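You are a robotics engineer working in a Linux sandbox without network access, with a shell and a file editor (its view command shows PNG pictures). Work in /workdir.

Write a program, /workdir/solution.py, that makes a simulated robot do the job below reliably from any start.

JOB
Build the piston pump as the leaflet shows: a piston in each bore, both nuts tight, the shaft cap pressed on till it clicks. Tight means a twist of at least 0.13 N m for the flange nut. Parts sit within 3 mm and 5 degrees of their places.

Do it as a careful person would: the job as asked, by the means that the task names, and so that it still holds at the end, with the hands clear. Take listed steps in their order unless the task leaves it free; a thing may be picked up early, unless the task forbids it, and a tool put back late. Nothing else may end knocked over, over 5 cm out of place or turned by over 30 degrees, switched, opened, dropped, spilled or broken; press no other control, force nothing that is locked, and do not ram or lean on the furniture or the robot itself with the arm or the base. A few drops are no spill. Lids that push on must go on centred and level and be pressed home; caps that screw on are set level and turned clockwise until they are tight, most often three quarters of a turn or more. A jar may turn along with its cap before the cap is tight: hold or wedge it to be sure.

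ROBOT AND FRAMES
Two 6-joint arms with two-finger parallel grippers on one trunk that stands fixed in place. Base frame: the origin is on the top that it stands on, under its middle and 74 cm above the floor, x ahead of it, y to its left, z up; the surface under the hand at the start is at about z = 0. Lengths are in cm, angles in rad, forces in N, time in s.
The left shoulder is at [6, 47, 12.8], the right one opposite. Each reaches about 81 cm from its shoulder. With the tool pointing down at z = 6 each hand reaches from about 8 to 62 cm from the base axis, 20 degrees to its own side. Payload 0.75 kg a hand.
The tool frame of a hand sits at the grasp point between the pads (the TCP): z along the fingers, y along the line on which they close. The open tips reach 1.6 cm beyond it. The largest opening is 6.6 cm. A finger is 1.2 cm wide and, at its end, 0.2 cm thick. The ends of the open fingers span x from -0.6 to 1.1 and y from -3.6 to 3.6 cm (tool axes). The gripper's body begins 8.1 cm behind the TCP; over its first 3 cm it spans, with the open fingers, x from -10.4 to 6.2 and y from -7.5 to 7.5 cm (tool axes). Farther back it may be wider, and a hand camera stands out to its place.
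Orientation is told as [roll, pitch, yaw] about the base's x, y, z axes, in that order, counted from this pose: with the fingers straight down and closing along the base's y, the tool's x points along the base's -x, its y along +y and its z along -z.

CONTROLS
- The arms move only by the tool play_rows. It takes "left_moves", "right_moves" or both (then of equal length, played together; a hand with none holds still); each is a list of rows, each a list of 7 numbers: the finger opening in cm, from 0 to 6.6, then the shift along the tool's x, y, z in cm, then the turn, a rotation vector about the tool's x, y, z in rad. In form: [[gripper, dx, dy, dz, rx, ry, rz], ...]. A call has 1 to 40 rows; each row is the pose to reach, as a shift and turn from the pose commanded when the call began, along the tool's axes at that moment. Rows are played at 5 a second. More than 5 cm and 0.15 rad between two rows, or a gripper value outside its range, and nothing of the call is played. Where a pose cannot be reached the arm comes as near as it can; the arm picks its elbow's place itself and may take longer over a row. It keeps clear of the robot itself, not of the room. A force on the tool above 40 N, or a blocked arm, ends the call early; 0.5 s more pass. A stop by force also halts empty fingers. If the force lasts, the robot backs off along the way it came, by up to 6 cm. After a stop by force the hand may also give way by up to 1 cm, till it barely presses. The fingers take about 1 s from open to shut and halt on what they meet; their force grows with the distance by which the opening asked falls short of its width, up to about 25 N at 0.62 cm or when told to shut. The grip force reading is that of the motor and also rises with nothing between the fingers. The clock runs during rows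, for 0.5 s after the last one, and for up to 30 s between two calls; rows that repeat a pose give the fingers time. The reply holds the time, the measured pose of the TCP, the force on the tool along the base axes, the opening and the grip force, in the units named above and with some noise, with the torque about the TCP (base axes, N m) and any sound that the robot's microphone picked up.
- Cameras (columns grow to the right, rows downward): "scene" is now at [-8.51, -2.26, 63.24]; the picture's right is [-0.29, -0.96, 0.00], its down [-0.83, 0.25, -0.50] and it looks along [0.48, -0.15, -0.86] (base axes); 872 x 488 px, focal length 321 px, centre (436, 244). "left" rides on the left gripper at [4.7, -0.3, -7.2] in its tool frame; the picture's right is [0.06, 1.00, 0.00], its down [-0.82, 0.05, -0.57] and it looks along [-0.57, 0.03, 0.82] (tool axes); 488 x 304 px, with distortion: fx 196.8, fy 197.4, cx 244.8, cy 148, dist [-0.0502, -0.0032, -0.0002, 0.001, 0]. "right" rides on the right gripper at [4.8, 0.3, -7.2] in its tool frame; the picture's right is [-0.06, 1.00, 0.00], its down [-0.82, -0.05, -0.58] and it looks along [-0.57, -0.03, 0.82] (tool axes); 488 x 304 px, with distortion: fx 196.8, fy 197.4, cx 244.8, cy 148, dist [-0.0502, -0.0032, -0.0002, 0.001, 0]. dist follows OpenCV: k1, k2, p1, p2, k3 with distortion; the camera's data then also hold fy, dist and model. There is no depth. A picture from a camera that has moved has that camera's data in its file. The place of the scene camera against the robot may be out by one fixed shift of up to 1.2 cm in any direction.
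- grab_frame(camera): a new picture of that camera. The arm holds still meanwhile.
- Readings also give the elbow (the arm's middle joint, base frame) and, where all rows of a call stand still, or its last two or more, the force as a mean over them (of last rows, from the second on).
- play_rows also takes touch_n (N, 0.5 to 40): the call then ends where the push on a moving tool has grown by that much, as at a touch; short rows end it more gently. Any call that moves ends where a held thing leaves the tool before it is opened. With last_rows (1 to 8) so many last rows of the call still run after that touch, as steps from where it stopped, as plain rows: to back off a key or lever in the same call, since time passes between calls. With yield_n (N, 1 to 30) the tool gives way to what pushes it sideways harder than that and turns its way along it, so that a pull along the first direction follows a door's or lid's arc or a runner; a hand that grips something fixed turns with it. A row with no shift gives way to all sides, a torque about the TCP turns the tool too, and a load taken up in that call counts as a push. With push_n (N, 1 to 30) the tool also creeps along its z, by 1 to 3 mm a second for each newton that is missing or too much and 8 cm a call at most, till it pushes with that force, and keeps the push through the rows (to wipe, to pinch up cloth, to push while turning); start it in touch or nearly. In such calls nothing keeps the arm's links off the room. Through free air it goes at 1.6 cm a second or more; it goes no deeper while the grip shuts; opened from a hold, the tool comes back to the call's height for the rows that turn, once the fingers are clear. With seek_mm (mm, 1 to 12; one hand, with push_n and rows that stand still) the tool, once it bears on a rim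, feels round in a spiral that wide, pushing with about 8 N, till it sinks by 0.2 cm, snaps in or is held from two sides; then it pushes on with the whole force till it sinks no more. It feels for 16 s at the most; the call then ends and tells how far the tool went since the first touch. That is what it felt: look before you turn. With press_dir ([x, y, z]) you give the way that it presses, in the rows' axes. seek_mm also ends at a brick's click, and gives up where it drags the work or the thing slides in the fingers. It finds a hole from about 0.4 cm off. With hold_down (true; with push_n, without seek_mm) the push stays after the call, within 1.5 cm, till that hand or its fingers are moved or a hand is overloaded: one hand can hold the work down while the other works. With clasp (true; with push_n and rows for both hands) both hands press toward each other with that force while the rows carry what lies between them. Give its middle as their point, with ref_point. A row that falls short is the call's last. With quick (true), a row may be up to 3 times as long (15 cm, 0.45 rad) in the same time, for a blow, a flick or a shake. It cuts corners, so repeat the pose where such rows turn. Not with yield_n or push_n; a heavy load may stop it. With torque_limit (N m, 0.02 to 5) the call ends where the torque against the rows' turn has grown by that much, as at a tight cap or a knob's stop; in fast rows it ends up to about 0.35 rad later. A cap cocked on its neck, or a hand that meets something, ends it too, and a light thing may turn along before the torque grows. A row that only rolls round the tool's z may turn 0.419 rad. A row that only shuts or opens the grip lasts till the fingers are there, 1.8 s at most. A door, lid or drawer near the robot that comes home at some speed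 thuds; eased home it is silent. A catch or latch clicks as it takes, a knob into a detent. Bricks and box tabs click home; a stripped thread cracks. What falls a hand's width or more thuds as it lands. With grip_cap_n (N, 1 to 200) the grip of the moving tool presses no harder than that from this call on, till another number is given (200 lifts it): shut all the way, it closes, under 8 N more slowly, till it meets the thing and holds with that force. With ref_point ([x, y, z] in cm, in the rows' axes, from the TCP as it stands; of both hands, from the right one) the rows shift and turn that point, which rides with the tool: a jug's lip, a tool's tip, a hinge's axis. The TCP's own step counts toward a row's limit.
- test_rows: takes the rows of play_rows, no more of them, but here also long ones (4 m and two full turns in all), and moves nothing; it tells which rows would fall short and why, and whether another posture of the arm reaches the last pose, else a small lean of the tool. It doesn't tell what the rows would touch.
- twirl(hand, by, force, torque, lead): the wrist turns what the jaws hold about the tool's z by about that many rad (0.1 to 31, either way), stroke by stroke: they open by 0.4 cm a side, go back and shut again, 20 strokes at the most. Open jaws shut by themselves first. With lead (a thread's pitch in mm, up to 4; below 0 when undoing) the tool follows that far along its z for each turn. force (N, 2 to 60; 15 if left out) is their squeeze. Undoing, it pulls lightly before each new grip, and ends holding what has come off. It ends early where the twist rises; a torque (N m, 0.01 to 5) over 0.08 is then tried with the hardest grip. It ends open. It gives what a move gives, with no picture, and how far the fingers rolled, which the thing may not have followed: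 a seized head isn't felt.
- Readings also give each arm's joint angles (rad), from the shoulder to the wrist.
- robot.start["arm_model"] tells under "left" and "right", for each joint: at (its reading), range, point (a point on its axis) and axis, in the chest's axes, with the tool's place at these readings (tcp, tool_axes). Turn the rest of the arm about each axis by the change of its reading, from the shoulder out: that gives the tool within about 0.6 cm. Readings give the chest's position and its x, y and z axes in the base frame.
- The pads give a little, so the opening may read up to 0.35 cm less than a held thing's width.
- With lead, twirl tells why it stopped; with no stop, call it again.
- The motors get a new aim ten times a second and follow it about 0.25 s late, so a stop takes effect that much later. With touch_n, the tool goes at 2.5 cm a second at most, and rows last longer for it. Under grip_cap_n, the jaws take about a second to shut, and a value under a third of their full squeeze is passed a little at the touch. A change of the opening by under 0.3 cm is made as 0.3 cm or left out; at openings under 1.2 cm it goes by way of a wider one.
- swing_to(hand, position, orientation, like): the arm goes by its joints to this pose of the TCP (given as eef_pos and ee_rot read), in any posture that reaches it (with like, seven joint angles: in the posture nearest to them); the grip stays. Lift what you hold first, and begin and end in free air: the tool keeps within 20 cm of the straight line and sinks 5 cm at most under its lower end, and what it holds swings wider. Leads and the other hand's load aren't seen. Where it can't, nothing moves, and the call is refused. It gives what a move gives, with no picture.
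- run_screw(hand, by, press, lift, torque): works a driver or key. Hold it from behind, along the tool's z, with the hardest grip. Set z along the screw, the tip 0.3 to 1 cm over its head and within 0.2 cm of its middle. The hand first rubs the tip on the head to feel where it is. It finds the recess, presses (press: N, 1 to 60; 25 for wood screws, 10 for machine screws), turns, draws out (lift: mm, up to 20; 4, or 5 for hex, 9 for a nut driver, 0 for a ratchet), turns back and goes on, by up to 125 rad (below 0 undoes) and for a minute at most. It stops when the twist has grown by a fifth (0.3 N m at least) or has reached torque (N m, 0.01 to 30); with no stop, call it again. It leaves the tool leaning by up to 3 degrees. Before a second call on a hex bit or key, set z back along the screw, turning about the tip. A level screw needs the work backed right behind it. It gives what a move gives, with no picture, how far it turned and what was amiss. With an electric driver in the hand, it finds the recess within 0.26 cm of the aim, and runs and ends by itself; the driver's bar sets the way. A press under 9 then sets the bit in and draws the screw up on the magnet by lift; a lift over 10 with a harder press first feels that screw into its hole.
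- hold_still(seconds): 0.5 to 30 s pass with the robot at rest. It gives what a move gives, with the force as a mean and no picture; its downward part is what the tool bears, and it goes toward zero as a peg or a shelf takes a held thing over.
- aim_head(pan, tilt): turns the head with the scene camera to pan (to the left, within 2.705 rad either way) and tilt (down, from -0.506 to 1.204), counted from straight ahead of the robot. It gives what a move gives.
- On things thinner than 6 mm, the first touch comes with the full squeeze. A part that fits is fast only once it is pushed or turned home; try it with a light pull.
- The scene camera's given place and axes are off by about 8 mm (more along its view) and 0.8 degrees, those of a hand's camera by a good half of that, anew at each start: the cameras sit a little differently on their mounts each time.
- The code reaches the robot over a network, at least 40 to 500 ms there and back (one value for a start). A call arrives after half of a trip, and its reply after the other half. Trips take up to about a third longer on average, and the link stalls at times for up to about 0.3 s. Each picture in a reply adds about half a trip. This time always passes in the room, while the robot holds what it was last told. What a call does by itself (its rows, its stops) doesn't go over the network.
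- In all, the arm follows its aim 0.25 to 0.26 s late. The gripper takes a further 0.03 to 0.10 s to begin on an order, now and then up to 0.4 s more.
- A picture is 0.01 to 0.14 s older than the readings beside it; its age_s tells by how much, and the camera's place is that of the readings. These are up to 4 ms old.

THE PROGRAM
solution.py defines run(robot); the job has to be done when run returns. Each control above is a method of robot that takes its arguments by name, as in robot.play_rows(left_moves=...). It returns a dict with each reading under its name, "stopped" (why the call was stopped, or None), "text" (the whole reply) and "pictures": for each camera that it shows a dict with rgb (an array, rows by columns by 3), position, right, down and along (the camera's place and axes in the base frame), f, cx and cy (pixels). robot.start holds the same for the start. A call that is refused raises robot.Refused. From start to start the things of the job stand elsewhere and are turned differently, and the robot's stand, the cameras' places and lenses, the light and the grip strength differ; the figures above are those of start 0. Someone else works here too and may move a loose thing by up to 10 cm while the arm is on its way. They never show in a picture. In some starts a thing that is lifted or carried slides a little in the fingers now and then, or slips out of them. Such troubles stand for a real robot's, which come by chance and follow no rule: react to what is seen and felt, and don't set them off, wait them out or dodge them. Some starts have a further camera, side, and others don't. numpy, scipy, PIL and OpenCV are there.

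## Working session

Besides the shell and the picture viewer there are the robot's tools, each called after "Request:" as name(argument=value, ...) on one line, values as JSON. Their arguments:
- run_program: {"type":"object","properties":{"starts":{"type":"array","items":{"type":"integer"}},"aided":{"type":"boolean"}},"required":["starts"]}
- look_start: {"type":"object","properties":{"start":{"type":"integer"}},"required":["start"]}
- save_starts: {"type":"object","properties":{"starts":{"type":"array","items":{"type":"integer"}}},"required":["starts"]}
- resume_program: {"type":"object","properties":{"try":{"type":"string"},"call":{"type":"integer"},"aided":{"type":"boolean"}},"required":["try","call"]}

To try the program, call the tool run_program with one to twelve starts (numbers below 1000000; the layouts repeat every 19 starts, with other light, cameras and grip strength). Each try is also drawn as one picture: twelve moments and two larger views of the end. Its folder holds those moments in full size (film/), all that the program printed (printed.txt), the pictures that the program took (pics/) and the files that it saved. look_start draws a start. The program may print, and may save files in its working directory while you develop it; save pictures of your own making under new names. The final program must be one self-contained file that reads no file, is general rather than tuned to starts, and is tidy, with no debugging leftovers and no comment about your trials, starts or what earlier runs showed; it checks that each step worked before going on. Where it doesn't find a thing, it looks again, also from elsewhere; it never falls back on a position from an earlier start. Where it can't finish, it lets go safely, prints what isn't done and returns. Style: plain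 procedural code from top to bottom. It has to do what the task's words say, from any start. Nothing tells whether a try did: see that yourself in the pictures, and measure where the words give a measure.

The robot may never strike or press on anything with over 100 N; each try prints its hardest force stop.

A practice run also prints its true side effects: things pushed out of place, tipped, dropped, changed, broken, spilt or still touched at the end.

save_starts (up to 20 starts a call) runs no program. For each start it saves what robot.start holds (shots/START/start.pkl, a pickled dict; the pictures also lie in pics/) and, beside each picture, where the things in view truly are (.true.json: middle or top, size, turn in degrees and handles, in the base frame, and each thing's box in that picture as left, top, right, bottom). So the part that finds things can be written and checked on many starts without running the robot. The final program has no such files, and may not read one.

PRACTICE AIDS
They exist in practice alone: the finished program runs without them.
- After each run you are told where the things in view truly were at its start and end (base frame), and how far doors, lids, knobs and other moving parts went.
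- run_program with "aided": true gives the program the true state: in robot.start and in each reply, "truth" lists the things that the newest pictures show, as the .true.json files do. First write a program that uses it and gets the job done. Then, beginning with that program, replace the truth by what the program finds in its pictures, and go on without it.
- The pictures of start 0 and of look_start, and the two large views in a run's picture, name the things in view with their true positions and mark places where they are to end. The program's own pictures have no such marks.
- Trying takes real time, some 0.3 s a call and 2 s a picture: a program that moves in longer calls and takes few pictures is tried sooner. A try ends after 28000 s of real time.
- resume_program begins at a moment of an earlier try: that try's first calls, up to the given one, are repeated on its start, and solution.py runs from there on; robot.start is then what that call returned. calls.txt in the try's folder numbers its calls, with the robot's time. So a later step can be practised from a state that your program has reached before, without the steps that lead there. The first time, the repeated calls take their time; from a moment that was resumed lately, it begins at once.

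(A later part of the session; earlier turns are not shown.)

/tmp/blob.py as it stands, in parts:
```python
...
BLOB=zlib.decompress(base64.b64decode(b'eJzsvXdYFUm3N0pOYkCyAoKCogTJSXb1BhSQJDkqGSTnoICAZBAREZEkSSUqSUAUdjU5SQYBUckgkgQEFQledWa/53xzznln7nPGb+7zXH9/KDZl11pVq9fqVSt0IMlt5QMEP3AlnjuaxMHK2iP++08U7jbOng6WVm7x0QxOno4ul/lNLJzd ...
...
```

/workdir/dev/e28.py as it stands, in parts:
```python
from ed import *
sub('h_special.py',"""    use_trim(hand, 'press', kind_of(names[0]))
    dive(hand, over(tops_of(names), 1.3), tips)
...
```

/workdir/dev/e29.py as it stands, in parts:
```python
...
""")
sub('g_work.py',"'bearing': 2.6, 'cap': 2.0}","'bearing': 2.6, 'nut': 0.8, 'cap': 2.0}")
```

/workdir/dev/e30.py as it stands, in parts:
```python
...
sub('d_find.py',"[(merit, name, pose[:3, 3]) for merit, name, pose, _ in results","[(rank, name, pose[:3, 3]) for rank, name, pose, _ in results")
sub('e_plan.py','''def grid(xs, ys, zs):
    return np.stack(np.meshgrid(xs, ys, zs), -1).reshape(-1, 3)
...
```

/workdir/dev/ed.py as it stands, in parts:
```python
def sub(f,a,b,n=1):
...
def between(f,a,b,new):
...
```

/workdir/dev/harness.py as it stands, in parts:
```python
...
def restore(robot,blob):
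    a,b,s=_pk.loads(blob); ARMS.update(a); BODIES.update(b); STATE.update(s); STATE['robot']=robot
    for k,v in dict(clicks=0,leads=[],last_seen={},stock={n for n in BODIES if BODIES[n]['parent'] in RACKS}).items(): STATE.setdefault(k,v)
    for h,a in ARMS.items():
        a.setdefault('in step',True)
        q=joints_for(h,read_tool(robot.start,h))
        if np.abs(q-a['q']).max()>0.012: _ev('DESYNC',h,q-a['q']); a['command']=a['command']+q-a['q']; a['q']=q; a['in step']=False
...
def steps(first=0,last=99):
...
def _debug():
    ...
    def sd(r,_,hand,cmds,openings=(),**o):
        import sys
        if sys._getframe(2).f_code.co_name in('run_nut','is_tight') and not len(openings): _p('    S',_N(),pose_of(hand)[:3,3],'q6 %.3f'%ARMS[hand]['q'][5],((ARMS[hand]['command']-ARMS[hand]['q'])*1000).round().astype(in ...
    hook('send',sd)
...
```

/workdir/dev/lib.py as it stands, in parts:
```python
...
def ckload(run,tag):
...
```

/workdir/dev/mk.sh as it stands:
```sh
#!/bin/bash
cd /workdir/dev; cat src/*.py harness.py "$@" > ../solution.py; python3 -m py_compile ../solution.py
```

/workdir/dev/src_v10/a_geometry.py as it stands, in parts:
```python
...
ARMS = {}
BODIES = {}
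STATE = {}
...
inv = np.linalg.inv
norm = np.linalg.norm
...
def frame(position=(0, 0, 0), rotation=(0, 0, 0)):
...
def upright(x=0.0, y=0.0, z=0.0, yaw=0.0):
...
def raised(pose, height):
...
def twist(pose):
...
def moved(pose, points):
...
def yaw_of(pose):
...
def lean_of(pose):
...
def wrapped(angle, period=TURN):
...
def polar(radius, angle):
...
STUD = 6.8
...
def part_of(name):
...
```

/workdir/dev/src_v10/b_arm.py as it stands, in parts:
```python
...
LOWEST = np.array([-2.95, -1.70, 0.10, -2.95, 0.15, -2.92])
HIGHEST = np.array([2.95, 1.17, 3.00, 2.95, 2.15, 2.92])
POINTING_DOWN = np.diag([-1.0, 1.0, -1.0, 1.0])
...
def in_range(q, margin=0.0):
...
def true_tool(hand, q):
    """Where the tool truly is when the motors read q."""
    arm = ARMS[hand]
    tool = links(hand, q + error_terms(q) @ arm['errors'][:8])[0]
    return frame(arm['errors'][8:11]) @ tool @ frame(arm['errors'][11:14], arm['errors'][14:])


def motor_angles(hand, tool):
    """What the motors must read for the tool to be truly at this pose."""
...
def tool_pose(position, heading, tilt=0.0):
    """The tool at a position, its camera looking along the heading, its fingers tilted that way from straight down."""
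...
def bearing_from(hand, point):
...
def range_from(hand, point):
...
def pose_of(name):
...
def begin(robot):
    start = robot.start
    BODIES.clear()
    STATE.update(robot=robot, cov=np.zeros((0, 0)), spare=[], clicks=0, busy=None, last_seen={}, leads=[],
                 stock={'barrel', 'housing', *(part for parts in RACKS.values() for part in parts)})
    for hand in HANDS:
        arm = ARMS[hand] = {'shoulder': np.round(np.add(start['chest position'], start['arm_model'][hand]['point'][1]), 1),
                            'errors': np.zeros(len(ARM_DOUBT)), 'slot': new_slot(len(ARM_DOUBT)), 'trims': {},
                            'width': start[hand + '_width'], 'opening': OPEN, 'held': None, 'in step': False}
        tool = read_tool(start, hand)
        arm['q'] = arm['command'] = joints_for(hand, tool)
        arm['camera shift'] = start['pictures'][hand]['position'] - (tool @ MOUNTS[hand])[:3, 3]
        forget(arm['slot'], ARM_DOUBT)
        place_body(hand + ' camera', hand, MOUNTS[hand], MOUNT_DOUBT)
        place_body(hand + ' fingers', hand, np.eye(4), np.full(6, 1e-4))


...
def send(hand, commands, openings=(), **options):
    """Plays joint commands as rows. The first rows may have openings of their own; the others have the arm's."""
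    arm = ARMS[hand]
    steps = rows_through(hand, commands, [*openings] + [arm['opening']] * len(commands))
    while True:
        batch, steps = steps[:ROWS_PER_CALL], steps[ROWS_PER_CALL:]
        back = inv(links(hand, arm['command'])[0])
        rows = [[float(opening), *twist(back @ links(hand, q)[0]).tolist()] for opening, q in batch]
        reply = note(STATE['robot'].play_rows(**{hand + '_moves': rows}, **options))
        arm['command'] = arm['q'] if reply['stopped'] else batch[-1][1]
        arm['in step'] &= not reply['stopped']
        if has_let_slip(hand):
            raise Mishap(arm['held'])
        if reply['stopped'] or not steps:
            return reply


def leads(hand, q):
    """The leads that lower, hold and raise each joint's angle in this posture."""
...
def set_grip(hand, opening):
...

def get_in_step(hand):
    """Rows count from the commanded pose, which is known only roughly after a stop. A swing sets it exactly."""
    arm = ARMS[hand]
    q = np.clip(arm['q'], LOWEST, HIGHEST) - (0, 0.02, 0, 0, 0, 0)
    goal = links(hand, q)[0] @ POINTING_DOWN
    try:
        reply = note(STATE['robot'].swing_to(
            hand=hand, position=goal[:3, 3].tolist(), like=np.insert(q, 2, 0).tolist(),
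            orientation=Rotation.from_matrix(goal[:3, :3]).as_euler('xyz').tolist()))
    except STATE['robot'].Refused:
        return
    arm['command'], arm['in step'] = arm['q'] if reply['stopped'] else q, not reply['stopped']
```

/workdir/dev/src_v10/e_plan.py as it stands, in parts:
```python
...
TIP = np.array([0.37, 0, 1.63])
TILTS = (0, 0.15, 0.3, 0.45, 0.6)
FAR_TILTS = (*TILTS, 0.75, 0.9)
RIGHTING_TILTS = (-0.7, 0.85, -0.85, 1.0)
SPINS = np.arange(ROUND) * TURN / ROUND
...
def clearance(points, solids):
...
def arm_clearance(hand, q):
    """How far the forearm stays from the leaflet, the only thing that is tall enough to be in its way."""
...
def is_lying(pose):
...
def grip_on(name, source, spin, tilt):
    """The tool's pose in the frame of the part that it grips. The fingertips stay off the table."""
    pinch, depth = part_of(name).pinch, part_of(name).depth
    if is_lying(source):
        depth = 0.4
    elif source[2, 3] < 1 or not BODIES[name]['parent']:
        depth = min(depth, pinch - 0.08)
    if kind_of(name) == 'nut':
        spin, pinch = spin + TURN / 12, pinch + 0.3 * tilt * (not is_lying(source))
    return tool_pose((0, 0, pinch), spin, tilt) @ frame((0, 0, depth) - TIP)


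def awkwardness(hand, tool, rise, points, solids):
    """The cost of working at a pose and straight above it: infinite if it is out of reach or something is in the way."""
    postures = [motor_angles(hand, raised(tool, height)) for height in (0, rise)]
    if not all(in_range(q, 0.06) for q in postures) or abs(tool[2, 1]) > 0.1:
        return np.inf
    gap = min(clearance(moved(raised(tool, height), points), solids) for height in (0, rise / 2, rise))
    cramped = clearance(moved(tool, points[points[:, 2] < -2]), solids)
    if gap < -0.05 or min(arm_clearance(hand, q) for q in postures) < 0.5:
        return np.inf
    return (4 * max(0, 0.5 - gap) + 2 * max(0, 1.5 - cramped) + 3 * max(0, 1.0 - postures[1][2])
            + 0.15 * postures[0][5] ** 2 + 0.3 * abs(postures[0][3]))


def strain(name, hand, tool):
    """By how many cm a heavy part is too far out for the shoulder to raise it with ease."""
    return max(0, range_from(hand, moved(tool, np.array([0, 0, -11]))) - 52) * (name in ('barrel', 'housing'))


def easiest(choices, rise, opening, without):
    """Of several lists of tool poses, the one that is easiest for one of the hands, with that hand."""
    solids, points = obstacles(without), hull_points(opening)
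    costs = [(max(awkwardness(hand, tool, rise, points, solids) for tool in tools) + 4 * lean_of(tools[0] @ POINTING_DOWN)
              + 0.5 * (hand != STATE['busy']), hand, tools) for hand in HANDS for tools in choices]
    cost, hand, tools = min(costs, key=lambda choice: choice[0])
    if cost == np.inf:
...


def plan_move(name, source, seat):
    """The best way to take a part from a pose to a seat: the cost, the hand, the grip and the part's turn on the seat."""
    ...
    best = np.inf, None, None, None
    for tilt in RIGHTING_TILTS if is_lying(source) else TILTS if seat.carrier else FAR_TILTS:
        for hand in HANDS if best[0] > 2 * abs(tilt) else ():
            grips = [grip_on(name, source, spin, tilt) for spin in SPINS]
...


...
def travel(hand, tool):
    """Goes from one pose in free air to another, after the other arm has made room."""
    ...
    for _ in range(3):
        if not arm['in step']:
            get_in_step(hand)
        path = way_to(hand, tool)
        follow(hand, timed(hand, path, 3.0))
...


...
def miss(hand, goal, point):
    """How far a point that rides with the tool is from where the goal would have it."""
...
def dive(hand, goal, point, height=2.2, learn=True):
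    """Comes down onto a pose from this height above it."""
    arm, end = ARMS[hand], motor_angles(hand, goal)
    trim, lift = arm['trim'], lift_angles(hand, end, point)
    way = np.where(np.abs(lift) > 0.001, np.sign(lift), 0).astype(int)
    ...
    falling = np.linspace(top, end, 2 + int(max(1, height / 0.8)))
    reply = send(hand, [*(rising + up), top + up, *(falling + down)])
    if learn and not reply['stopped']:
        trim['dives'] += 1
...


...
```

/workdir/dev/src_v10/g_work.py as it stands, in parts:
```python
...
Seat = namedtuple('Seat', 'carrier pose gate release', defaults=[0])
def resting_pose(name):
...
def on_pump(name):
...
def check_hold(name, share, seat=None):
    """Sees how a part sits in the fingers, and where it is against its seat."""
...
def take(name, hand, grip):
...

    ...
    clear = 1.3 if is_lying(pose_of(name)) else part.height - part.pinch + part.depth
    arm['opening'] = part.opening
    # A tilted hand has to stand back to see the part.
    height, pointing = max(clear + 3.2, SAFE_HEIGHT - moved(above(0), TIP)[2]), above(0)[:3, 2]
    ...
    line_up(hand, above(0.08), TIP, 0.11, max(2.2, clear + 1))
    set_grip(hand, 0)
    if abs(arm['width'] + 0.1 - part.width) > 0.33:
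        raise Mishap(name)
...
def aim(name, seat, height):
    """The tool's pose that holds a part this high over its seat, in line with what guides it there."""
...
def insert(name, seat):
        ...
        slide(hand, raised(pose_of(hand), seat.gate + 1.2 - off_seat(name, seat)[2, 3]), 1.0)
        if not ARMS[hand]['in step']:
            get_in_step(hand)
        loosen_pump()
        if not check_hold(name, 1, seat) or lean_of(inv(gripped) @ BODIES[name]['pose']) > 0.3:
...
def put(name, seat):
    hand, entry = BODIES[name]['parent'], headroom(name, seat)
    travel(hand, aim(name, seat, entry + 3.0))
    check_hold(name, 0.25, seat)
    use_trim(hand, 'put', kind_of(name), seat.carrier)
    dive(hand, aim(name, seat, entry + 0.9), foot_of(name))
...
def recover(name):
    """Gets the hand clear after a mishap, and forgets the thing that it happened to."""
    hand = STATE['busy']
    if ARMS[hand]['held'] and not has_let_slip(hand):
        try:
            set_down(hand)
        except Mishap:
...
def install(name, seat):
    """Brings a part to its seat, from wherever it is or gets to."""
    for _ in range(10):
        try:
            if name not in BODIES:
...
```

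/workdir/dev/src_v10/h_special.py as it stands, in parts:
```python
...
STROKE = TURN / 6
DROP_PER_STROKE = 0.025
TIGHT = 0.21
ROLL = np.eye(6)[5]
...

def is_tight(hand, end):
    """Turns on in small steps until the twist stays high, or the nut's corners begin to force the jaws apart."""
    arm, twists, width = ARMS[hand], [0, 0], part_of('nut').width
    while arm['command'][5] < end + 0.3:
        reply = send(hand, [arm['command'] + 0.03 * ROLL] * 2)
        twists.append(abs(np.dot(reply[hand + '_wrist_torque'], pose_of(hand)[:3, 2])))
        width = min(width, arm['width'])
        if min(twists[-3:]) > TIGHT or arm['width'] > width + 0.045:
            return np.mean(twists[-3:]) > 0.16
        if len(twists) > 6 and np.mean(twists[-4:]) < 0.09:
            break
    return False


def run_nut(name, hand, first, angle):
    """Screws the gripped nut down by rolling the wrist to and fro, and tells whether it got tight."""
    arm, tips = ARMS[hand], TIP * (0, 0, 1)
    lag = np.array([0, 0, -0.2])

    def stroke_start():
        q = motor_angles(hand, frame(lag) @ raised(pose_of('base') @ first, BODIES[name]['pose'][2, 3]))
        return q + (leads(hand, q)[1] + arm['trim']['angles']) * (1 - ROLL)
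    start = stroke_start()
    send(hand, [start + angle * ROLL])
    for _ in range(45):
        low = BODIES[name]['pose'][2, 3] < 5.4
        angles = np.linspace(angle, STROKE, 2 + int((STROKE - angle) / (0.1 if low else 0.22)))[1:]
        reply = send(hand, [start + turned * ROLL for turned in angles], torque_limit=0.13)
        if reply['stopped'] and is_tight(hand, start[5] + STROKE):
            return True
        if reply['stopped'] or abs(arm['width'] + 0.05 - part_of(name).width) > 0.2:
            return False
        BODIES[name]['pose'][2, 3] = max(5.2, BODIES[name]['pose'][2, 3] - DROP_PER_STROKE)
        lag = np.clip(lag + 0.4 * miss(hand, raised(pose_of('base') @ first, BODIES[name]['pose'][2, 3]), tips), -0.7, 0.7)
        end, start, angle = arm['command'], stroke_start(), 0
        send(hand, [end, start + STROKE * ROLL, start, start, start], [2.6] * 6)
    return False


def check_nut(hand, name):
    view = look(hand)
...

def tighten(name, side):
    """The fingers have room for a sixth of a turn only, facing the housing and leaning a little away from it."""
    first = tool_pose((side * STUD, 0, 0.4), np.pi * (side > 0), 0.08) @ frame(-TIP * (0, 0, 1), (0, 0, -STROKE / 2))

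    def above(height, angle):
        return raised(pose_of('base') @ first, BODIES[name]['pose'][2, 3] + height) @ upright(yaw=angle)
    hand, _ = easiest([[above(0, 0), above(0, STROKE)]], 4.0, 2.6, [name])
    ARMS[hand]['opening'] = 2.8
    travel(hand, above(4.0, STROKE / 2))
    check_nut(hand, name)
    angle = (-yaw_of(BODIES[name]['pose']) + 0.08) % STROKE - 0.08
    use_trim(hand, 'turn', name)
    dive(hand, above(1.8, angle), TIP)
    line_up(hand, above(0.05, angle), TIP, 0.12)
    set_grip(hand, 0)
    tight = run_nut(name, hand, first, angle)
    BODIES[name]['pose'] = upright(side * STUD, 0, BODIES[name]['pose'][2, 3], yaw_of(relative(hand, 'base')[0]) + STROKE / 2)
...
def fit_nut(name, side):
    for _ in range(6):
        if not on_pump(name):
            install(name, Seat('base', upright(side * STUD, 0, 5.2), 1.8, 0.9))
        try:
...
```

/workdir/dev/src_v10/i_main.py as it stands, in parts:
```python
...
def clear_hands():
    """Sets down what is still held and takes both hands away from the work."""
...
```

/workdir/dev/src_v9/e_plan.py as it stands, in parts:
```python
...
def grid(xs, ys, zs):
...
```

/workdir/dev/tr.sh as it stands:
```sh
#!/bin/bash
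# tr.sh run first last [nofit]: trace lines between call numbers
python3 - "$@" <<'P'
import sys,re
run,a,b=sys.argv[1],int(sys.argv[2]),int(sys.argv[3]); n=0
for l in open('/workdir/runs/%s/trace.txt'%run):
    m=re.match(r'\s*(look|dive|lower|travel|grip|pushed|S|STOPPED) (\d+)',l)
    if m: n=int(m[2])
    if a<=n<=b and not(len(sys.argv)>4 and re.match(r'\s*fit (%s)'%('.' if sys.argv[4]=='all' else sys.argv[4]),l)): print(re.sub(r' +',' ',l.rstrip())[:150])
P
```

```bash
cd /workdir/dev; cat > e31.py <<'E'
from ed import *
# shortfalls
sub('b_arm.py',"""        arm['in step'] &= not reply['stopped']
""","""        arm['in step'] &= not reply['stopped'] and 'out of reach' not in reply['text']
""")
sub('b_arm.py',"last_seen={}, leads=[],","last_seen={}, leads=[], aimed=None, shunned=[],")
sub('b_arm.py',"""    arm = ARMS[hand]
    q = np.clip(arm['q'], LOWEST, HIGHEST) - (0, 0.02, 0, 0, 0, 0)
""","""    arm = ARMS[hand]
    if arm['in step']:
        return
    q = np.clip(arm['q'], LOWEST, HIGHEST) - (0, 0.02, 0, 0, 0, 0)
""")
sub('e_plan.py',"""        if not arm['in step']:
            get_in_step(hand)
        path""","""        get_in_step(hand)
        path""")
sub('g_work.py',"""        if not ARMS[hand]['in step']:
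            get_in_step(hand)
""","""        get_in_step(hand)
""")
sub('e_plan.py',"""    arm, end = ARMS[hand], motor_angles(hand, goal)
    trim, lift""","""    get_in_step(hand)
    arm, end = ARMS[hand], motor_angles(hand, goal)
    trim, lift""")
sub('e_plan.py',"""    reply = send(hand, [*(rising + up), top + up, *(falling + down)])
    if learn and not reply['stopped']:""","""    send(hand, [*(rising + up), top + up, *(falling + down)])
    if learn and arm['in step']:""")
sub('e_plan.py',"RIGHTING_TILTS =","NEAR_TILTS = (0, 0.15, -0.15, -0.3, 0.3, -0.45)\nRIGHTING_TILTS =")
sub('e_plan.py',"pinch + 0.3 * tilt *","pinch + 0.3 * abs(tilt) *")
between('e_plan.py',"def awkwardness(","def strain(",'''def crowding(hand, tool):
    """By how many cm the hand is nearer to its own shoulder than the robot allows. Its wide side needs more room, and
    low down so do fingers that point outward."""
    outward = np.array([*polar(1, bearing_from(hand, tool[:3, 3])), 0])
    wide, pointing, low = abs(outward @ tool[:3, 1]), outward @ tool[:3, 2], np.clip((9 - tool[2, 3]) / 5, 0, 1)
    needed = 12.8 + 3.7 * wide + low * (1.5 + 1.6 * wide + max(22 * pointing, 5.5 * pointing))
    return max(0, needed - range_from(hand, tool[:3, 3]))


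def awkwardness(hand, tool, rise, points, solids, slant=0.1):
    """The cost of working at a pose and straight above it: infinite if it is out of reach, if something is in the way or
    if the jaws slant too much. A pose at which something has just gone wrong costs more."""
    postures = [motor_angles(hand, raised(tool, height)) for height in (0, rise)]
    if not all(in_range(q, 0.06) for q in postures) or abs(tool[2, 1]) > slant:
        return np.inf
    gap = min(clearance(moved(raised(tool, height), points), solids) for height in (0, rise / 2, rise))
    cramped = clearance(moved(tool, points[points[:, 2] < -2]), solids)
    if gap < -0.05 or min(arm_clearance(hand, q) for q in postures) < 0.5:
        return np.inf
    failures = sum(norm(twist(inv(tool) @ other) * (0.1, 0.1, 0.1, 1, 1, 1)) < 0.4 for other in STATE['shunned'])
    return (4 * max(0, 0.5 - gap) + 2 * max(0, 1.5 - cramped) + 3 * max(0, 1.0 - postures[1][2]) + 6 * crowding(hand, tool)
            + 0.15 * postures[0][5] ** 2 + 0.3 * abs(postures[0][3]) + 1.5 * failures)


''')
sub('e_plan.py',"def easiest(choices, rise, opening, without):","def easiest(choices, rise, opening, without, slant=0.1):")
sub('e_plan.py',"""    costs = [(max(awkwardness(hand, tool, rise, points, solids) for tool in tools) + 4 * lean_of(tools[0] @ POINTING_DOWN)
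              + 0.5 * (hand != STATE['busy']), hand, tools) for hand in HANDS for tools in choices]""",
"""    costs = [(max(awkwardness(hand, tool, rise, points, solids, slant) + 8 * abs(tool[2, 1]) for tool in tools)
              + 4 * lean_of(tools[0] @ POINTING_DOWN) + 0.5 * (hand != STATE['busy']), hand, tools)
             for hand in HANDS for tools in choices]""")
sub('e_plan.py',"""    for tilt in RIGHTING_TILTS if is_lying(source) else TILTS if seat.carrier else FAR_TILTS:
""","""    near = min(range_from(hand, source[:3, 3]) for hand in HANDS) < 18
    for tilt in RIGHTING_TILTS if is_lying(source) else NEAR_TILTS if near else TILTS if seat.carrier else FAR_TILTS:
""")
sub('g_work.py',"""    arm['opening'] = part.opening
    # A tilted""","""    arm['opening'], STATE['aimed'] = part.opening, above(0)
    # A tilted""")
sub('g_work.py',"""    travel(hand, aim(name, seat, entry + 3.0))
    check_hold(name, 0.25, seat)
""","""    STATE['aimed'] = None
    travel(hand, aim(name, seat, entry + 3.0))
    check_hold(name, 0.25, seat)
    STATE['aimed'] = aim(name, seat, seat.release)
""")
sub('g_work.py',"""    hand = STATE['busy']
    if ARMS[hand]['held'] and""","""    hand = STATE['busy']
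    if STATE['aimed'] is not None:
        STATE['shunned'], STATE['aimed'] = STATE['shunned'] + [STATE['aimed']], None
    if ARMS[hand]['held'] and""")
sub('g_work.py','''    """Brings a part to its seat, from wherever it is or gets to."""
''','''    """Brings a part to its seat, from wherever it is or gets to."""
    STATE['shunned'] = []
''')
# nuts
between('h_special.py',"def is_tight(","def check_nut(",'''def is_tight(hand, end):
    """Turns on in small steps until the twist stays high, or the nut's corners begin to force the jaws apart."""
    arm, twists, width = ARMS[hand], [0, 0], ARMS[hand]['width']
    while arm['command'][5] < end + 0.3:
        reply = send(hand, [arm['command'] + 0.03 * ROLL] * 2)
        twists.append(abs(np.dot(reply[hand + '_wrist_torque'], pose_of(hand)[:3, 2])))
        width = min(width, arm['width'])
        if min(twists[-3:]) > TIGHT or arm['width'] > width + 0.045:
            return np.mean(twists[-3:]) > 0.16
        if len(twists) > 6 and np.mean(twists[-4:]) < 0.09:
            break
    return False


def run_nut(name, hand, first, angle):
    """Screws a nut down by rolling the wrist to and fro, and tells whether it got tight. The jaws begin open round it."""
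    arm, nut, lag = ARMS[hand], BODIES[name]['pose'], np.array([0, 0, -0.1])
    widest = part_of(name).width + 0.15 + 0.6 * lean_of(first @ POINTING_DOWN)

    def goal():
        return raised(pose_of('base') @ first, nut[2, 3])

    def stroke_start():
        q = motor_angles(hand, frame(lag) @ goal())
        return q + (leads(hand, q)[1] + arm['trim']['angles']) * (1 - ROLL)
    start = stroke_start()
    send(hand, [start + angle * ROLL])
    for _ in range(48):
        lag = np.clip(lag + 0.5 * miss(hand, goal(), TIP * (0, 0, 1)), -0.7, 0.7)
        set_grip(hand, 0)
        if not part_of(name).width - 0.25 < arm['width'] < widest:
            return False
        angles = np.linspace(angle, STROKE, 2 + int((STROKE - angle) / (0.1 if nut[2, 3] < 5.4 else 0.22)))[1:]
        if send(hand, [start + turned * ROLL for turned in angles], torque_limit=0.13)['stopped']:
            return is_tight(hand, start[5] + STROKE)
        if arm['width'] > widest:
            return False
        nut[2, 3], arm['opening'] = max(5.2, nut[2, 3] - DROP_PER_STROKE), 2.6
        end, start, angle = arm['command'], stroke_start(), 0
        send(hand, [end, start + STROKE * ROLL, start])
    return False


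''')
between('h_special.py',"def tighten(","    ARMS[hand]['opening'] = 2.8",'''def tighten(name, side):
    """The fingers have room for a sixth of a turn only, facing the housing and leaning a little away from it.
    At the edge of its reach the hand also has to lean aside."""
    stud = pose_of('base') @ upright(side * STUD, 0, 0.4, np.pi * (side > 0))
    starts = [stud @ frame(rotation=(aside, -away, 0)) @ tool_pose((0, 0, 0), heading + STROKE / 2) @ frame(-TIP * (0, 0, 1))
              for away, aside, heading in grid((0.08, 0, 0.16, 0.3), (0, -0.1, 0.1, -0.2, 0.2), (0, -0.15, 0.15, -0.3, 0.3))
              if aside or not heading]
    hand, (first, _) = easiest([[raised(start, 5.2), raised(start, 5.2) @ upright(yaw=STROKE)] for start in starts],
                               3.3, 2.6, [name], 0.3)
    first = inv(pose_of('base')) @ raised(first, -5.2)
    facing = yaw_of(first @ upright(yaw=STROKE / 2))

    def above(height, angle):
        return raised(pose_of('base') @ first, BODIES[name]['pose'][2, 3] + height) @ upright(yaw=angle)
''')
sub('h_special.py',"angle = (-yaw_of(BODIES[name]['pose']) + 0.08) % STROKE - 0.08","angle = (facing - yaw_of(BODIES[name]['pose']) + 0.08) % STROKE - 0.08")
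sub('h_special.py',"""    set_grip(hand, 0)
    tight = run_nut""","""    tight = run_nut""")
sub('h_special.py',"""    for _ in range(6):
        if not on_pump(name):
            install(name, Seat('base', upright(side * STUD, 0, 5.2), 1.8, 0.9))""","""    for _ in range(8):
        if not on_pump(name):
            install(name, Seat('base', upright(side * STUD, 0, 5.2), 1.8, 1.1))""")
E
PYTHONPATH=. python3 e31.py; cat ed.py; cat res.py r9.py; sed -i "s/dict(clicks=0,leads=\[\],/dict(clicks=0,leads=[],aimed=None,shunned=[],/" harness.py
sed -i "s/in('run_nut','is_tight') and not len(openings)/in('run_nut','is_tight')/" harness.py
cat > g8.py <<'E'
from lib import *
def ld(r,t): ckload(r,t); STATE.update(shunned=[],aimed=None)
old=tool_pose((STUD,0,0.4),np.pi,0.08)@frame(-TIP*(0,0,1),(0,0,-STROKE/2))
new=upright(STUD,0,0.4,np.pi)@frame(rotation=(0,-0.08,0))@tool_pose((0,0,0),STROKE/2)@frame(-TIP*(0,0,1))
print(np.abs(old-new).max(), yaw_of(new@upright(yaw=STROKE/2)))
ld('061_start52','s13')
for n in ('nut 1','nut 2'):
  for side in (1,-1):
    t=time.time(); c,h,g,turn=plan_move(n,resting_pose(n),Seat('base',upright(side*STUD,0,5.2),1.8,1.1)); tool=resting_pose(n)@g
    print(n,side,c,h,'r',range_from(h,tool[:3,3]),'crowd',crowding(h,tool),'tilt',np.arcsin(-tool[2,0]),'spin',wrapped(yaw_of(tool@POINTING_DOWN)-bearing_from(h,tool[:3,3])),time.time()-t)
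E
python3 g8.py
```

```text
def sub(f,a,b,n=1):
    s=open('/workdir/dev/src/'+f).read(); assert s.count(a)>=1,(f,a); assert n==0 or s.count(a)==n,(f,a,s.count(a)); open('/workdir/dev/src/'+f,'w').write(s.replace(a,b))
def between(f,a,b,new):
    s=open('/workdir/dev/src/'+f).read(); i=s.index(a); j=s.index(b,i) if b else len(s); open('/workdir/dev/src/'+f,'w').write(s[:i]+new+s[j:])
# usage: res.py RUNDIR tag probe.py  -> builds solution.py with the checkpoint embedded
import sys,pickle,base64,zlib,subprocess,glob
d=glob.glob(f'/workdir/runs/{sys.argv[1]}*')[0]; C=pickle.load(open(d+'/ck.pkl','rb'))
if sys.argv[2] not in C: print({k:v[0] for k,v in C.items()}); sys.exit()
n,b=C[sys.argv[2]]
open('/tmp/blob.py','w').write(f"import base64,zlib\nBLOB=zlib.decompress(base64.b64decode({base64.b64encode(zlib.compress(b))!r}))\n_OFFSET[0]={n}\n")
subprocess.run(['/workdir/dev/mk.sh','/tmp/blob.py',sys.argv[3]]); print('try',d.split('/')[-1],'call',n)
def main(robot):
    restore(robot,BLOB); steps(1,3)
0.0 -1.7452873190871765e-16
nut 1 1 1.6280479044543639 right r 15.416266850078594 crowd 0 tilt -0.3 spin -0.08784239545728356 10.09445834159851
nut 1 -1 2.393154105946727 right r 15.264159549992758 crowd 0 tilt -0.15 spin -0.08872003712440524 7.658401012420654
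nut 2 1 1.8285944970975778 right r 15.635535039890156 crowd 0 tilt -0.15 spin 0.23545473347068224 7.282468795776367
nut 2 -1 2.4065774565034297 right r 15.635535039890156 crowd 0 tilt -0.15 spin 0.23545473347068224 6.8619139194488525
```

```bash
cd /workdir/dev; cat /tmp/redo.log; ps aux | grep -c "redo.py"; ps aux | grep "redo.py" | head -5; ls ../runs/061*/states.pkl; cat > r10.py <<'E'
def main(robot):
    restore(robot,BLOB); steps(14,15); clear_hands()
E
python3 res.py 061_start52 s13 r10.py
```

```text
Stopped, because nut 2 does not get tight. Not done: nuts, cap
061_start49 [1172] 1173 190
Stopped, because the cap does not go home. Not done: cap
061_start38 [1096] 1097 230
Stopped, because the nut 1 does not stay in place. Not done: nuts, cap
061_start52 [715] 716 175
061_start40 [856] 857 187
Stopped, because the nut 1 is out of reach. Not done: nuts, cap
061_start44 [698] 699 190
4
agent    14235  0.0  0.0   3528  2408 ?        S    03:14   0:00 xargs -P2 -n1 python3 redo.py src_v10
agent    14988  0.0  0.0   4320  2640 ?        S    03:30   0:00 grep redo.py
../runs/061_start38/states.pkl
../runs/061_start40/states.pkl
../runs/061_start44/states.pkl
../runs/061_start49/states.pkl
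../runs/061_start52/states.pkl
try 061_start52 call 523
```

Request:
resume_program(try="061_start52", call=523)

```text
start 52: the program ran to its end; ended at 1404 s after 323 calls; force stops 0; side effects: none; picture: runs/064_start52/film.png
truly, at the start (base frame, cm): valve plate middle [39.0, 23.7, 2.7], turned -66.0 degrees; cylinder barrel middle [21.6, -19.7, 2.5], turned -105.0 degrees; guide collar middle [19.9, -35.0, 1.9], turned -56.0 degrees; retainer plate middle [42.4, 16.0, 2.6], turned -66.0 degrees; piston middle [14.4, 24.0, 3.6], turned -123.0 degrees; piston middle [12.2, 20.7, 3.6], turned -123.0 degrees; piston middle [10.0, 17.3, 3.6], turned -123.0 degrees; piston middle [7.8, 14.0, 3.6], turned -123.0 degrees; piston middle [16.6, 20.2, 3.6], turned -123.0 degrees; piston middle [14.4, 16.8, 3.6], turned -123.0 degrees; piston middle [12.3, 13.5, 3.6], turned -123.0 degrees; drive shaft middle [26.1, -44.1, 6.6], turned -56.0 degrees; thrust plate middle [45.9, 8.2, 2.7], turned -66.0 degrees; shaft bearing middle [22.8, -39.6, 1.8], turned -56.0 degrees; pump housing middle [37.4, -26.1, 4.9], turned -81.0 degrees; flange nut middle [16.0, -37.6, 1.9], turned -56.0 degrees
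truly, at the end (base frame, cm): cylinder barrel middle [28.5, -5.0, 7.1], turned -91.0 degrees; guide collar middle [28.5, -5.0, 9.3], turned -39.0 degrees; retainer plate middle [28.5, -5.0, 9.8], turned -92.0 degrees; drive shaft middle [28.5, -5.0, 11.0], turned -14.0 degrees; thrust plate middle [28.5, -5.0, 10.7], turned -93.0 degrees; shaft bearing middle [28.5, -5.0, 11.6], turned -33.0 degrees; pump housing middle [28.5, -5.0, 8.9], turned -90.0 degrees; flange nut middle [28.5, -11.8, 5.9], turned -147.0 degrees; flange nut middle [28.5, 1.8, 5.9], turned 23.0 degrees; shaft cap middle [28.5, -5.0, 15.8], turned 4.0 degrees; shaft holder middle [21.1, -40.8, 2.0], turned -56.0 degrees
843 TEXT heard: snap
846 END OK
```

```bash
cd /workdir/dev; grep -v "fit \|^    S " ../runs/064_start52/trace.txt | sed -E 's/ +/ /g' | cut -c1-120 | grep -v "^ grip .* 1.6[0-9] force" | head -60; grep "^    S " ../runs/064_start52/trace.txt | sed -E 's/ +/ /g' | sed -n '1,8p;66,90p'; python3 res.py 061_start44 s13 r10.py
```

```text
STEP 14 nuts
TAKE nut 1 right tilt 0.30 [ 17.31 -37.56 1.21]
 travel 524 right [ 17.88 -37.17 13.95] miss [-0.17 -0.08 -0.07] t 883.0
 look 525 right
 dive 526 [ 0.5 0. -0.7] rot [ 3. -1. 3.] n 3 trim [-2. 5. 3. 4. -3. -5.]
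 look 527 right
 dive 528 [ 1.6 -0.1 0.3] rot [-2. -1. 3.] n 4 trim [-1. 4. 5. 3. -3. -4.]
 dive 529 [ 1.1 -0.3 -0.2] rot [-2. 2. 5.] n 5 trim [-0. 3. 5. 3. -2. -4.]
 grip 530 0 -> width 1.6 force 33.0
 slide 531 [ 18.02 -37.18 7.21]
 look 532 right
 hold True [-0.23 -0.02 -1.97 0.23 -0.23 -1.56]
PUT nut 1 base [ 6.8 0. 5.2 0. 0. -0.9]
 travel 533 right [ 30.1 -12.1 11.81] miss [-0.05 -0.17 -0.38] t 898.8
 look 534 right
 hold True [-0.24 -0.02 -1.94 0.23 -0.24 -1.57]
 dive 535 [1.2 0. 2.4] rot [ 2. 10. -3.] n 1 trim [-4. 3. 5. 10. -1. -6.]
 look 536 right
 hold True [-0.22 -0.02 -1.94 0.23 -0.25 -1.57]
 dive 537 [0.8 0.2 0.3] rot [-2. -2. 0.] n 2 trim [-4. 3. 7. 8. -2. -5.]
 dive 538 [-0.5 -0.8 0. ] rot [-1. -1. 3.] n 3 trim [-3. 3. 5. 8. -1. -4.]
 dive 539 [ 0.5 -0.2 -1. ] rot [ 2. -2. -0.] n 4 trim [-3. 2. 7. 8. -2. -4.]
 dive 540 [-0.1 -0. 6.9] rot [-4. -1. -1.] n 4 trim [-3. 2. 7. 8. -2. -4.]
 lower 541 [ 30.05 -12.19 8.84] lag [-0.2 -0.1 7.7] [-0.5, -5.2, 20.6]
 lower 542 [ 30.02 -12.26 8.08] lag [-1.2 -0.3 0.3] [-2.1, -5.3, 6.2]
 pushed 542 left 0.01 [-1.2 -0.3 0.1]
 look 543 right
 hold True [-0.19 -0.03 -1.9 0.24 -0.27 -1.57]
 grip 544 2.8 -> width 2.8 force 0.1
 slide 545 [ 30.04 -12.28 11.58]
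 rests nut 1 [ 0. 0. 1.1 -0. 0. -0. ]
 travel 546 right [ 29.59 -11.64 12.31] miss [ 0.07 0.04 -0.21] t 922.8
 look 547 right
 nut [ 6.86 0.01 6.29 0. 0.04 -0.88]
 dive 548 [ 1.5 -0. 2.4] rot [-2. 12. -4.] n 1 trim [-4. 6. 0. 9. 4. -4.]
 dive 549 [-0.2 -0.7 -0.2] rot [1. 1. 5.] n 2 trim [-4. 6. -0. 9. 4. -7.]
 grip 551 0 -> width 1.6 force 32.9
 grip 554 0 -> width 1.6 force 33.2
 grip 557 0 -> width 1.6 force 33.3
 grip 560 0 -> width 1.6 force 33.3
 grip 563 0 -> width 1.6 force 32.9
 grip 566 0 -> width 1.6 force 33.3
 grip 569 0 -> width 1.6 force 33.1
 grip 572 0 -> width 1.6 force 32.8
 grip 575 0 -> width 1.6 force 33.3
 grip 578 0 -> width 1.6 force 32.6
 grip 581 0 -> width 1.6 force 32.7
 grip 584 0 -> width 1.6 force 32.7
 grip 587 0 -> width 1.6 force 33.7
 grip 590 0 -> width 1.6 force 33.0
 grip 599 0 -> width 1.6 force 33.1
 grip 602 0 -> width 1.6 force 32.5
 grip 605 0 -> width 1.6 force 33.3
 grip 608 0 -> width 1.6 force 32.7
 grip 611 0 -> width 1.6 force 32.9
 grip 614 0 -> width 1.6 force 32.6
 grip 617 0 -> width 1.6 force 33.0
 grip 620 0 -> width 1.6 force 32.3
 grip 623 0 -> width 1.6 force 33.1
 grip 626 0 -> width 1.6 force 33.1
 S 550 [ 29.63 -11.68 8.28] q6 -0.230 [ -2 -16 -2 9 -3 -3] -0.01 [-0.8, -1.2, -0.6] 2.8 928.5
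 S 552 [ 29.58 -11.66 8.25] q6 -0.068 [ -4 -16 -2 13 -4 -1] 0.04 [0.2, -0.2, -0.4] 1.6 930.5
 S 553 [ 29.57 -11.56 8.24] q6 -1.095 [ -5 -15 -3 10 -1 -21] 0.01 [0.1, 1.4, -0.1] 2.62 932.3
 S 555 [ 29.61 -11.59 8.24] q6 -0.076 [ -4 -16 -2 12 -2 7] 0.02 [0.8, 0.7, -0.6] 1.6 935.1
 S 556 [ 29.61 -11.56 8.25] q6 -1.102 [ -4 -16 -2 8 1 -15] 0.01 [0.9, 1.7, -0.1] 2.6 937.0
 S 558 [ 29.6 -11.59 8.23] q6 -0.076 [ -5 -17 0 10 -2 6] 0.05 [2.0, 1.5, 0.6] 1.6 939.8
 S 559 [ 29.63 -11.59 8.25] q6 -1.100 [ -4 -17 2 8 -3 -18] 0.0 [0.6, 1.0, 0.9] 2.6 941.6
 S 561 [ 29.59 -11.62 8.25] q6 -0.073 [ -4 -16 0 8 -4 2] 0.05 [-0.7, 0.6, 1.9] 1.6 944.6
 S 648 [ 29.55 -11.68 7.52] q6 -0.079 [-6 -9 -4 13 -4 6] 0.09 [-1.8, -1.5, 1.9] 1.6 1080.0
 S 649 [ 29.6 -11.63 7.52] q6 -1.104 [ -4 -8 -5 9 -2 -15] 0.0 [-1.0, -0.5, 0.6] 2.6 1081.8
 S 651 [ 29.57 -11.65 7.51] q6 -0.080 [-5 -8 -5 12 -3 8] 0.08 [-2.4, -1.5, 1.7] 1.6 1084.8
 S 652 [ 29.59 -11.57 7.52] q6 -1.104 [ -5 -8 -3 8 -3 -16] 0.02 [1.4, 2.1, 0.8] 2.6 1086.6
 S 654 [ 29.6 -11.59 7.49] q6 -0.077 [-4 -8 -4 9 -1 5] -0.01 [-1.4, -1.4, -0.2] 1.62 1089.4
 S 655 [ 29.67 -11.62 7.5 ] q6 -1.098 [ -4 -7 -3 10 -1 -22] 0.01 [0.1, -2.8, 0.5] 2.62 1091.2
 S 657 [ 29.6 -11.64 7.42] q6 -0.079 [-5 -8 -4 10 -2 5] 0.02 [-2.4, -1.7, 0.7] 1.6 1094.3
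 S 658 [ 29.64 -11.59 7.42] q6 -1.103 [ -4 -9 0 10 -2 -17] -0.03 [-1.4, -2.8, 0.6] 2.6 1096.1
 S 660 [ 29.59 -11.62 7.41] q6 -0.156 [0 0 0 0 0 0] -0.24 [-0.1, -1.8, -2.0] 1.62 1100.7
 S 661 [ 29.59 -11.62 7.41] q6 -0.153 [ 0 0 0 0 0 28] 0.13 [-0.6, -1.3, -1.2] 1.6 1101.7
 S 662 [ 29.62 -11.62 7.4 ] q6 -0.128 [-2 -1 1 5 -1 32] 0.27 [0.0, -1.5, -0.9] 1.6 1102.7
 S 663 [ 29.61 -11.62 7.4 ] q6 -0.111 [-2 -1 2 5 -1 46] 0.31 [-1.3, -2.0, -4.8] 1.62 1103.7
 S 664 [ 29.61 -11.63 7.4 ] q6 -0.081 [-2 0 0 6 0 45] 0.36 [-0.9, -1.8, -3.5] 1.64 1104.7
 S 695 [29.48 2.35 8.4 ] q6 -0.062 [ -2 -16 -4 1 -7 2] 0.02 [-4.0, 7.5, -0.5] 2.8 1161.7
 S 697 [29.43 2.25 8.39] q6 0.988 [ -1 -16 -3 2 -4 15] -0.01 [0.3, -0.7, 0.8] 1.62 1164.7
 S 698 [29.4 2.25 8.39] q6 -0.034 [ -1 -13 -5 2 -6 -11] 0.01 [-3.6, 6.5, -1.5] 2.62 1166.5
 S 700 [29.41 2.21 8.38] q6 0.989 [ 0 -13 -6 1 -2 12] 0.03 [0.5, -1.0, 3.7] 1.6 1169.5
 S 701 [29.46 2.13 8.36] q6 -0.037 [ 0 -11 -6 -1 0 -8] 0.03 [-2.5, 4.5, -1.0] 2.6 1171.8
 S 703 [29.38 2.15 8.35] q6 0.989 [ -1 -11 -7 7 -2 13] 0.06 [-1.9, 2.8, 3.7] 1.6 1175.1
 S 704 [29.48 2.12 8.36] q6 -0.031 [ 0 -12 -1 2 -4 -14] -0.01 [0.0, 0.1, 0.6] 2.6 1177.3
 S 706 [29.37 2.12 8.31] q6 1.003 [ -1 -12 -4 7 -3 -1] 0.03 [-1.2, 1.3, 3.2] 1.6 1180.5
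 S 707 [29.49 2.14 8.29] q6 -0.028 [ 0 -13 3 2 -7 -16] 0.0 [0.7, -0.1, 1.5] 2.6 1182.8
 S 709 [29.35 2.12 8.22] q6 1.001 [ 0 -13 -1 7 -4 2] 0.02 [1.2, -2.4, 4.9] 1.62 1186.1
 S 710 [29.52 2.1 8.16] q6 -0.031 [ -1 -13 1 3 0 -12] -0.02 [2.0, -2.3, 1.8] 2.6 1188.3
 S 712 [29.36 2.11 8.13] q6 0.992 [ 1 -14 1 5 -4 12] 0.04 [-1.6, 0.6, 0.3] 1.62 1191.1
try 061_start44 call 656
```

Request:
resume_program(try="061_start44", call=656)

```text
start 44: the program ran to its end; ended at 2121 s after 388 calls; force stops 0; side effects: none; picture: runs/065_start44/film.png
truly, at the start (base frame, cm): valve plate middle [29.0, -44.7, 2.7], turned 96.0 degrees; cylinder barrel middle [61.4, 1.3, 2.5], turned 121.0 degrees; guide collar middle [64.0, 13.9, 1.9], turned 104.0 degrees; retainer plate middle [28.1, -36.2, 2.6], turned 96.0 degrees; piston middle [50.8, -43.9, 3.6], turned 57.0 degrees; piston middle [53.0, -40.6, 3.6], turned 57.0 degrees; piston middle [55.1, -37.2, 3.6], turned 57.0 degrees; piston middle [57.3, -33.8, 3.6], turned 57.0 degrees; piston middle [48.5, -40.1, 3.6], turned 57.0 degrees; piston middle [50.7, -36.7, 3.6], turned 57.0 degrees; piston middle [52.8, -33.4, 3.6], turned 57.0 degrees; drive shaft middle [61.4, 24.6, 6.6], turned 104.0 degrees; thrust plate middle [27.2, -27.8, 2.7], turned 96.0 degrees; shaft bearing middle [62.9, 19.3, 1.8], turned 104.0 degrees; pump housing middle [40.6, 12.7, 4.9], turned 72.0 degrees; flange nut middle [68.7, 15.1, 1.9], turned 104.0 degrees
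truly, at the end (base frame, cm): valve plate middle [46.5, -10.0, 4.3], turned 83.0 degrees; cylinder barrel middle [46.5, -10.0, 7.1], turned 42.0 degrees; guide collar middle [46.5, -10.0, 9.3], turned 14.0 degrees; retainer plate middle [46.5, -10.0, 9.8], turned 94.0 degrees; drive shaft middle [46.5, -10.0, 11.0], turned 43.0 degrees; thrust plate middle [46.5, -10.0, 10.7], turned 100.0 degrees; shaft bearing middle [46.5, -9.9, 11.6], turned 51.0 degrees; pump housing middle [46.6, -10.1, 8.9], turned 90.0 degrees; flange nut middle [46.5, -16.8, 5.9], turned 69.0 degrees; shaft cap middle [46.5, -10.0, 15.8], turned 32.0 degrees; plate holder middle [28.1, -36.3, 1.4], turned 96.0 degrees; piston holder middle [52.4, -37.8, 1.5], turned 57.0 degrees
1041 TEXT heard: snap
1044 END OK
```

```bash
cd /workdir/dev; ls ../runs/065_start44 | grep -v "^o[0-9]"; grep -E "TIGHT|^  nut|^PUT|^TAKE|!!|pressed" ../runs/065_start44/trace.txt | sed -E 's/ +/ /g' | cut -c1-120;  grep "^    S " ../runs/065_start44/trace.txt | sed -E 's/ +/ /g' | sed -n '1,7p;72,90p'; ./tr.sh 061_start44 30 110 all | grep -E "rests|PUT|TAKE|!!|pushed"
```

```text
calls.txt
ck.pkl
film
film.png
log.pkl
pics
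printed.txt
solution.py
trace.txt
TAKE nut 1 left tilt 0.75 [68.6 14.21 1.15]
PUT nut 1 None [35. -6. 0. 0. 0. 0.6]
TAKE nut 1 left tilt 0.60 [35. -6.28 0.02]
PUT nut 1 base [6.8 0. 5.2 0. 0. 0.15]
 nut [ 6.86 0. 6.27 -0.03 0.03 0.16]
 nut [ 6.84 0.01 5.35 -0.01 0.01 1.11]
 TIGHT True
TAKE nut 2 left tilt 0.60 [67.44 19.14 1.14]
PUT nut 2 None [35. -6. 0. 0. 0. 1.2]
TAKE nut 2 right tilt 0.30 [35.29 -6.68 -0. ]
PUT nut 2 base [-6.8 0. 5.2 0. 0. 0. ]
 nut [-6.79 -0. 6.33 -0.03 -0.03 -0.01]
 nut [-6.83 -0.02 5.37 0.02 -0.03 -2.47]
 TIGHT True
TAKE cap left tilt 0.45 [66.44 24.17 1.12]
PUT cap None [35. -3. 0. 0. 0. 0.9]
TAKE cap right tilt 0.30 [34.99 -2.87 -0.05]
PUT cap barrel [ 0. 0. 10.25 0. 0. 1.65]
!! TEXT heard: snap
 pressed 0.006706025798885684
!! END OK
 S 705 [46. -3.96 8.72] q6 1.794 [ -1 -29 18 2 -21 -1] 0.03 [-7.3, -9.7, -1.2] 2.74 1437.1
 S 707 [45.91 -3.92 8.77] q6 2.842 [ -1 -19 -1 -1 -6 7] -0.01 [5.2, 8.5, 9.6] 1.65 1440.8
 S 708 [46. -3.9 8.6] q6 1.809 [ 0 -18 0 0 -5 -4] 0.01 [-1.9, -2.0, 0.0] 2.63 1443.0
 S 710 [45.92 -3.89 8.62] q6 2.842 [ 0 -22 8 -2 -14 9] 0.08 [-5.6, -8.1, 0.0] 1.65 1446.8
 S 711 [45.93 -3.92 8.2 ] q6 1.814 [ 0 -24 5 -1 -10 -8] 0.0 [-4.7, -5.9, -1.6] 2.66 1448.8
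 S 713 [45.99 -3.83 8.25] q6 2.839 [ 0 -26 11 -1 -10 14] 0.06 [-5.9, -8.4, -0.5] 1.74 1452.7
 S 714 [45.98 -3.85 8.26] q6 1.812 [ 1 -25 8 -3 -10 -5] 0.02 [-4.2, -5.7, -0.5] 2.63 1454.9
 S 812 [45.99 -3.8 7.39] q6 2.842 [ 0 -23 6 -3 -4 16] 0.17 [-0.4, 0.5, 0.6] 1.74 1644.6
 S 813 [45.91 -3.93 7.4 ] q6 1.822 [ 0 -23 6 -2 -10 -12] 0.03 [-5.4, -6.6, -1.5] 2.63 1646.7
 S 815 [46.04 -3.89 7.46] q6 1.911 [0 0 0 0 0 0] -0.13 [-4.0, -6.0, -1.6] 1.71 1649.6
 S 816 [46.04 -3.89 7.47] q6 1.911 [ 0 0 0 0 0 30] 0.15 [-1.1, -2.1, -2.1] 1.71 1650.9
 S 817 [46.03 -3.88 7.47] q6 1.940 [-1 -1 1 2 -1 31] 0.24 [2.2, 3.5, 3.9] 1.71 1652.2
 S 818 [46.04 -3.88 7.46] q6 1.964 [-1 0 -1 3 1 37] 0.26 [6.0, 6.3, 4.9] 1.74 1653.5
 S 819 [46.03 -3.88 7.46] q6 1.989 [-1 1 -2 3 1 42] 0.27 [7.3, 7.6, 5.4] 1.74 1654.7
 S 872 [ 45.98 -17.42 8.33] q6 -1.480 [ -2 -21 -7 1 2 0] 0.0 [1.7, 1.9, 0.8] 2.8 1775.9
 S 874 [ 46.11 -17.37 8.35] q6 -0.449 [ -3 -21 -6 3 6 11] 0.01 [-1.6, -0.9, -2.4] 1.62 1779.5
 S 875 [ 46. -17.48 8.36] q6 -1.476 [ -2 -22 -5 -1 -3 -9] 0.01 [0.4, 0.8, -0.1] 2.6 1781.7
 S 877 [ 46.1 -17.43 8.39] q6 -0.449 [ -3 -21 -5 3 2 11] 0.06 [-3.0, -1.3, 0.1] 1.62 1785.0
 S 878 [ 46.04 -17.55 8.44] q6 -1.473 [ -1 -20 -5 1 -5 -13] -0.03 [-2.4, -2.6, -0.8] 2.63 1787.1
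 S 880 [ 46.07 -17.51 8.46] q6 -0.445 [ -2 -20 -4 0 -4 6] 0.02 [-2.3, -0.6, -0.1] 1.62 1791.4
 S 881 [ 46.08 -17.51 8.46] q6 -1.474 [ -2 -19 -3 1 -7 -11] -0.03 [-1.6, -0.4, 0.7] 2.6 1793.5
 S 883 [ 46.1 -17.47 8.42] q6 -0.442 [ -2 -20 -2 1 -7 4] 0.07 [-2.7, -1.4, 0.2] 1.62 1798.0
 S 884 [ 46.13 -17.44 8.38] q6 -1.474 [ -1 -17 -5 -1 -1 -12] -0.02 [4.0, 3.1, 1.0] 2.63 1800.0
 S 886 [ 46.09 -17.47 8.35] q6 -0.446 [ -3 -18 -5 2 -3 8] 0.03 [-1.4, 0.5, 0.4] 1.62 1803.7
 S 887 [ 46.17 -17.52 8.34] q6 -1.471 [ -1 -18 -3 1 -3 -15] -0.04 [0.8, 1.0, 0.7] 2.6 1805.8
 S 889 [ 46.06 -17.54 8.25] q6 -0.445 [ -3 -16 -9 4 0 6] 0.05 [-5.9, -3.7, 0.5] 1.62 1810.3
PUT valve plate base [0. 0. 4. 0. 0. 0.]
 pushed 47 left -0.01 [ 0.1 0.6 -0.1]
 rests valve plate [-0.02 0.01 0.01 -0.01 0. 0. ]
TAKE barrel left tilt 0.90 [61.19 0.63 -0. ]
PUT barrel None [35. -6. 0. 0. 0. -0.9]
 rests barrel [-0.02 -0.04 -0.03 0. 0. 0.01]
TAKE barrel right tilt 0.15 [34.96 -6.01 -0.03]
PUT barrel base [ 0. 0. 4.6 -0. -0. -2.69]
 pushed 109 left -0.01 [ 0.9 0.7 -0.1]
```

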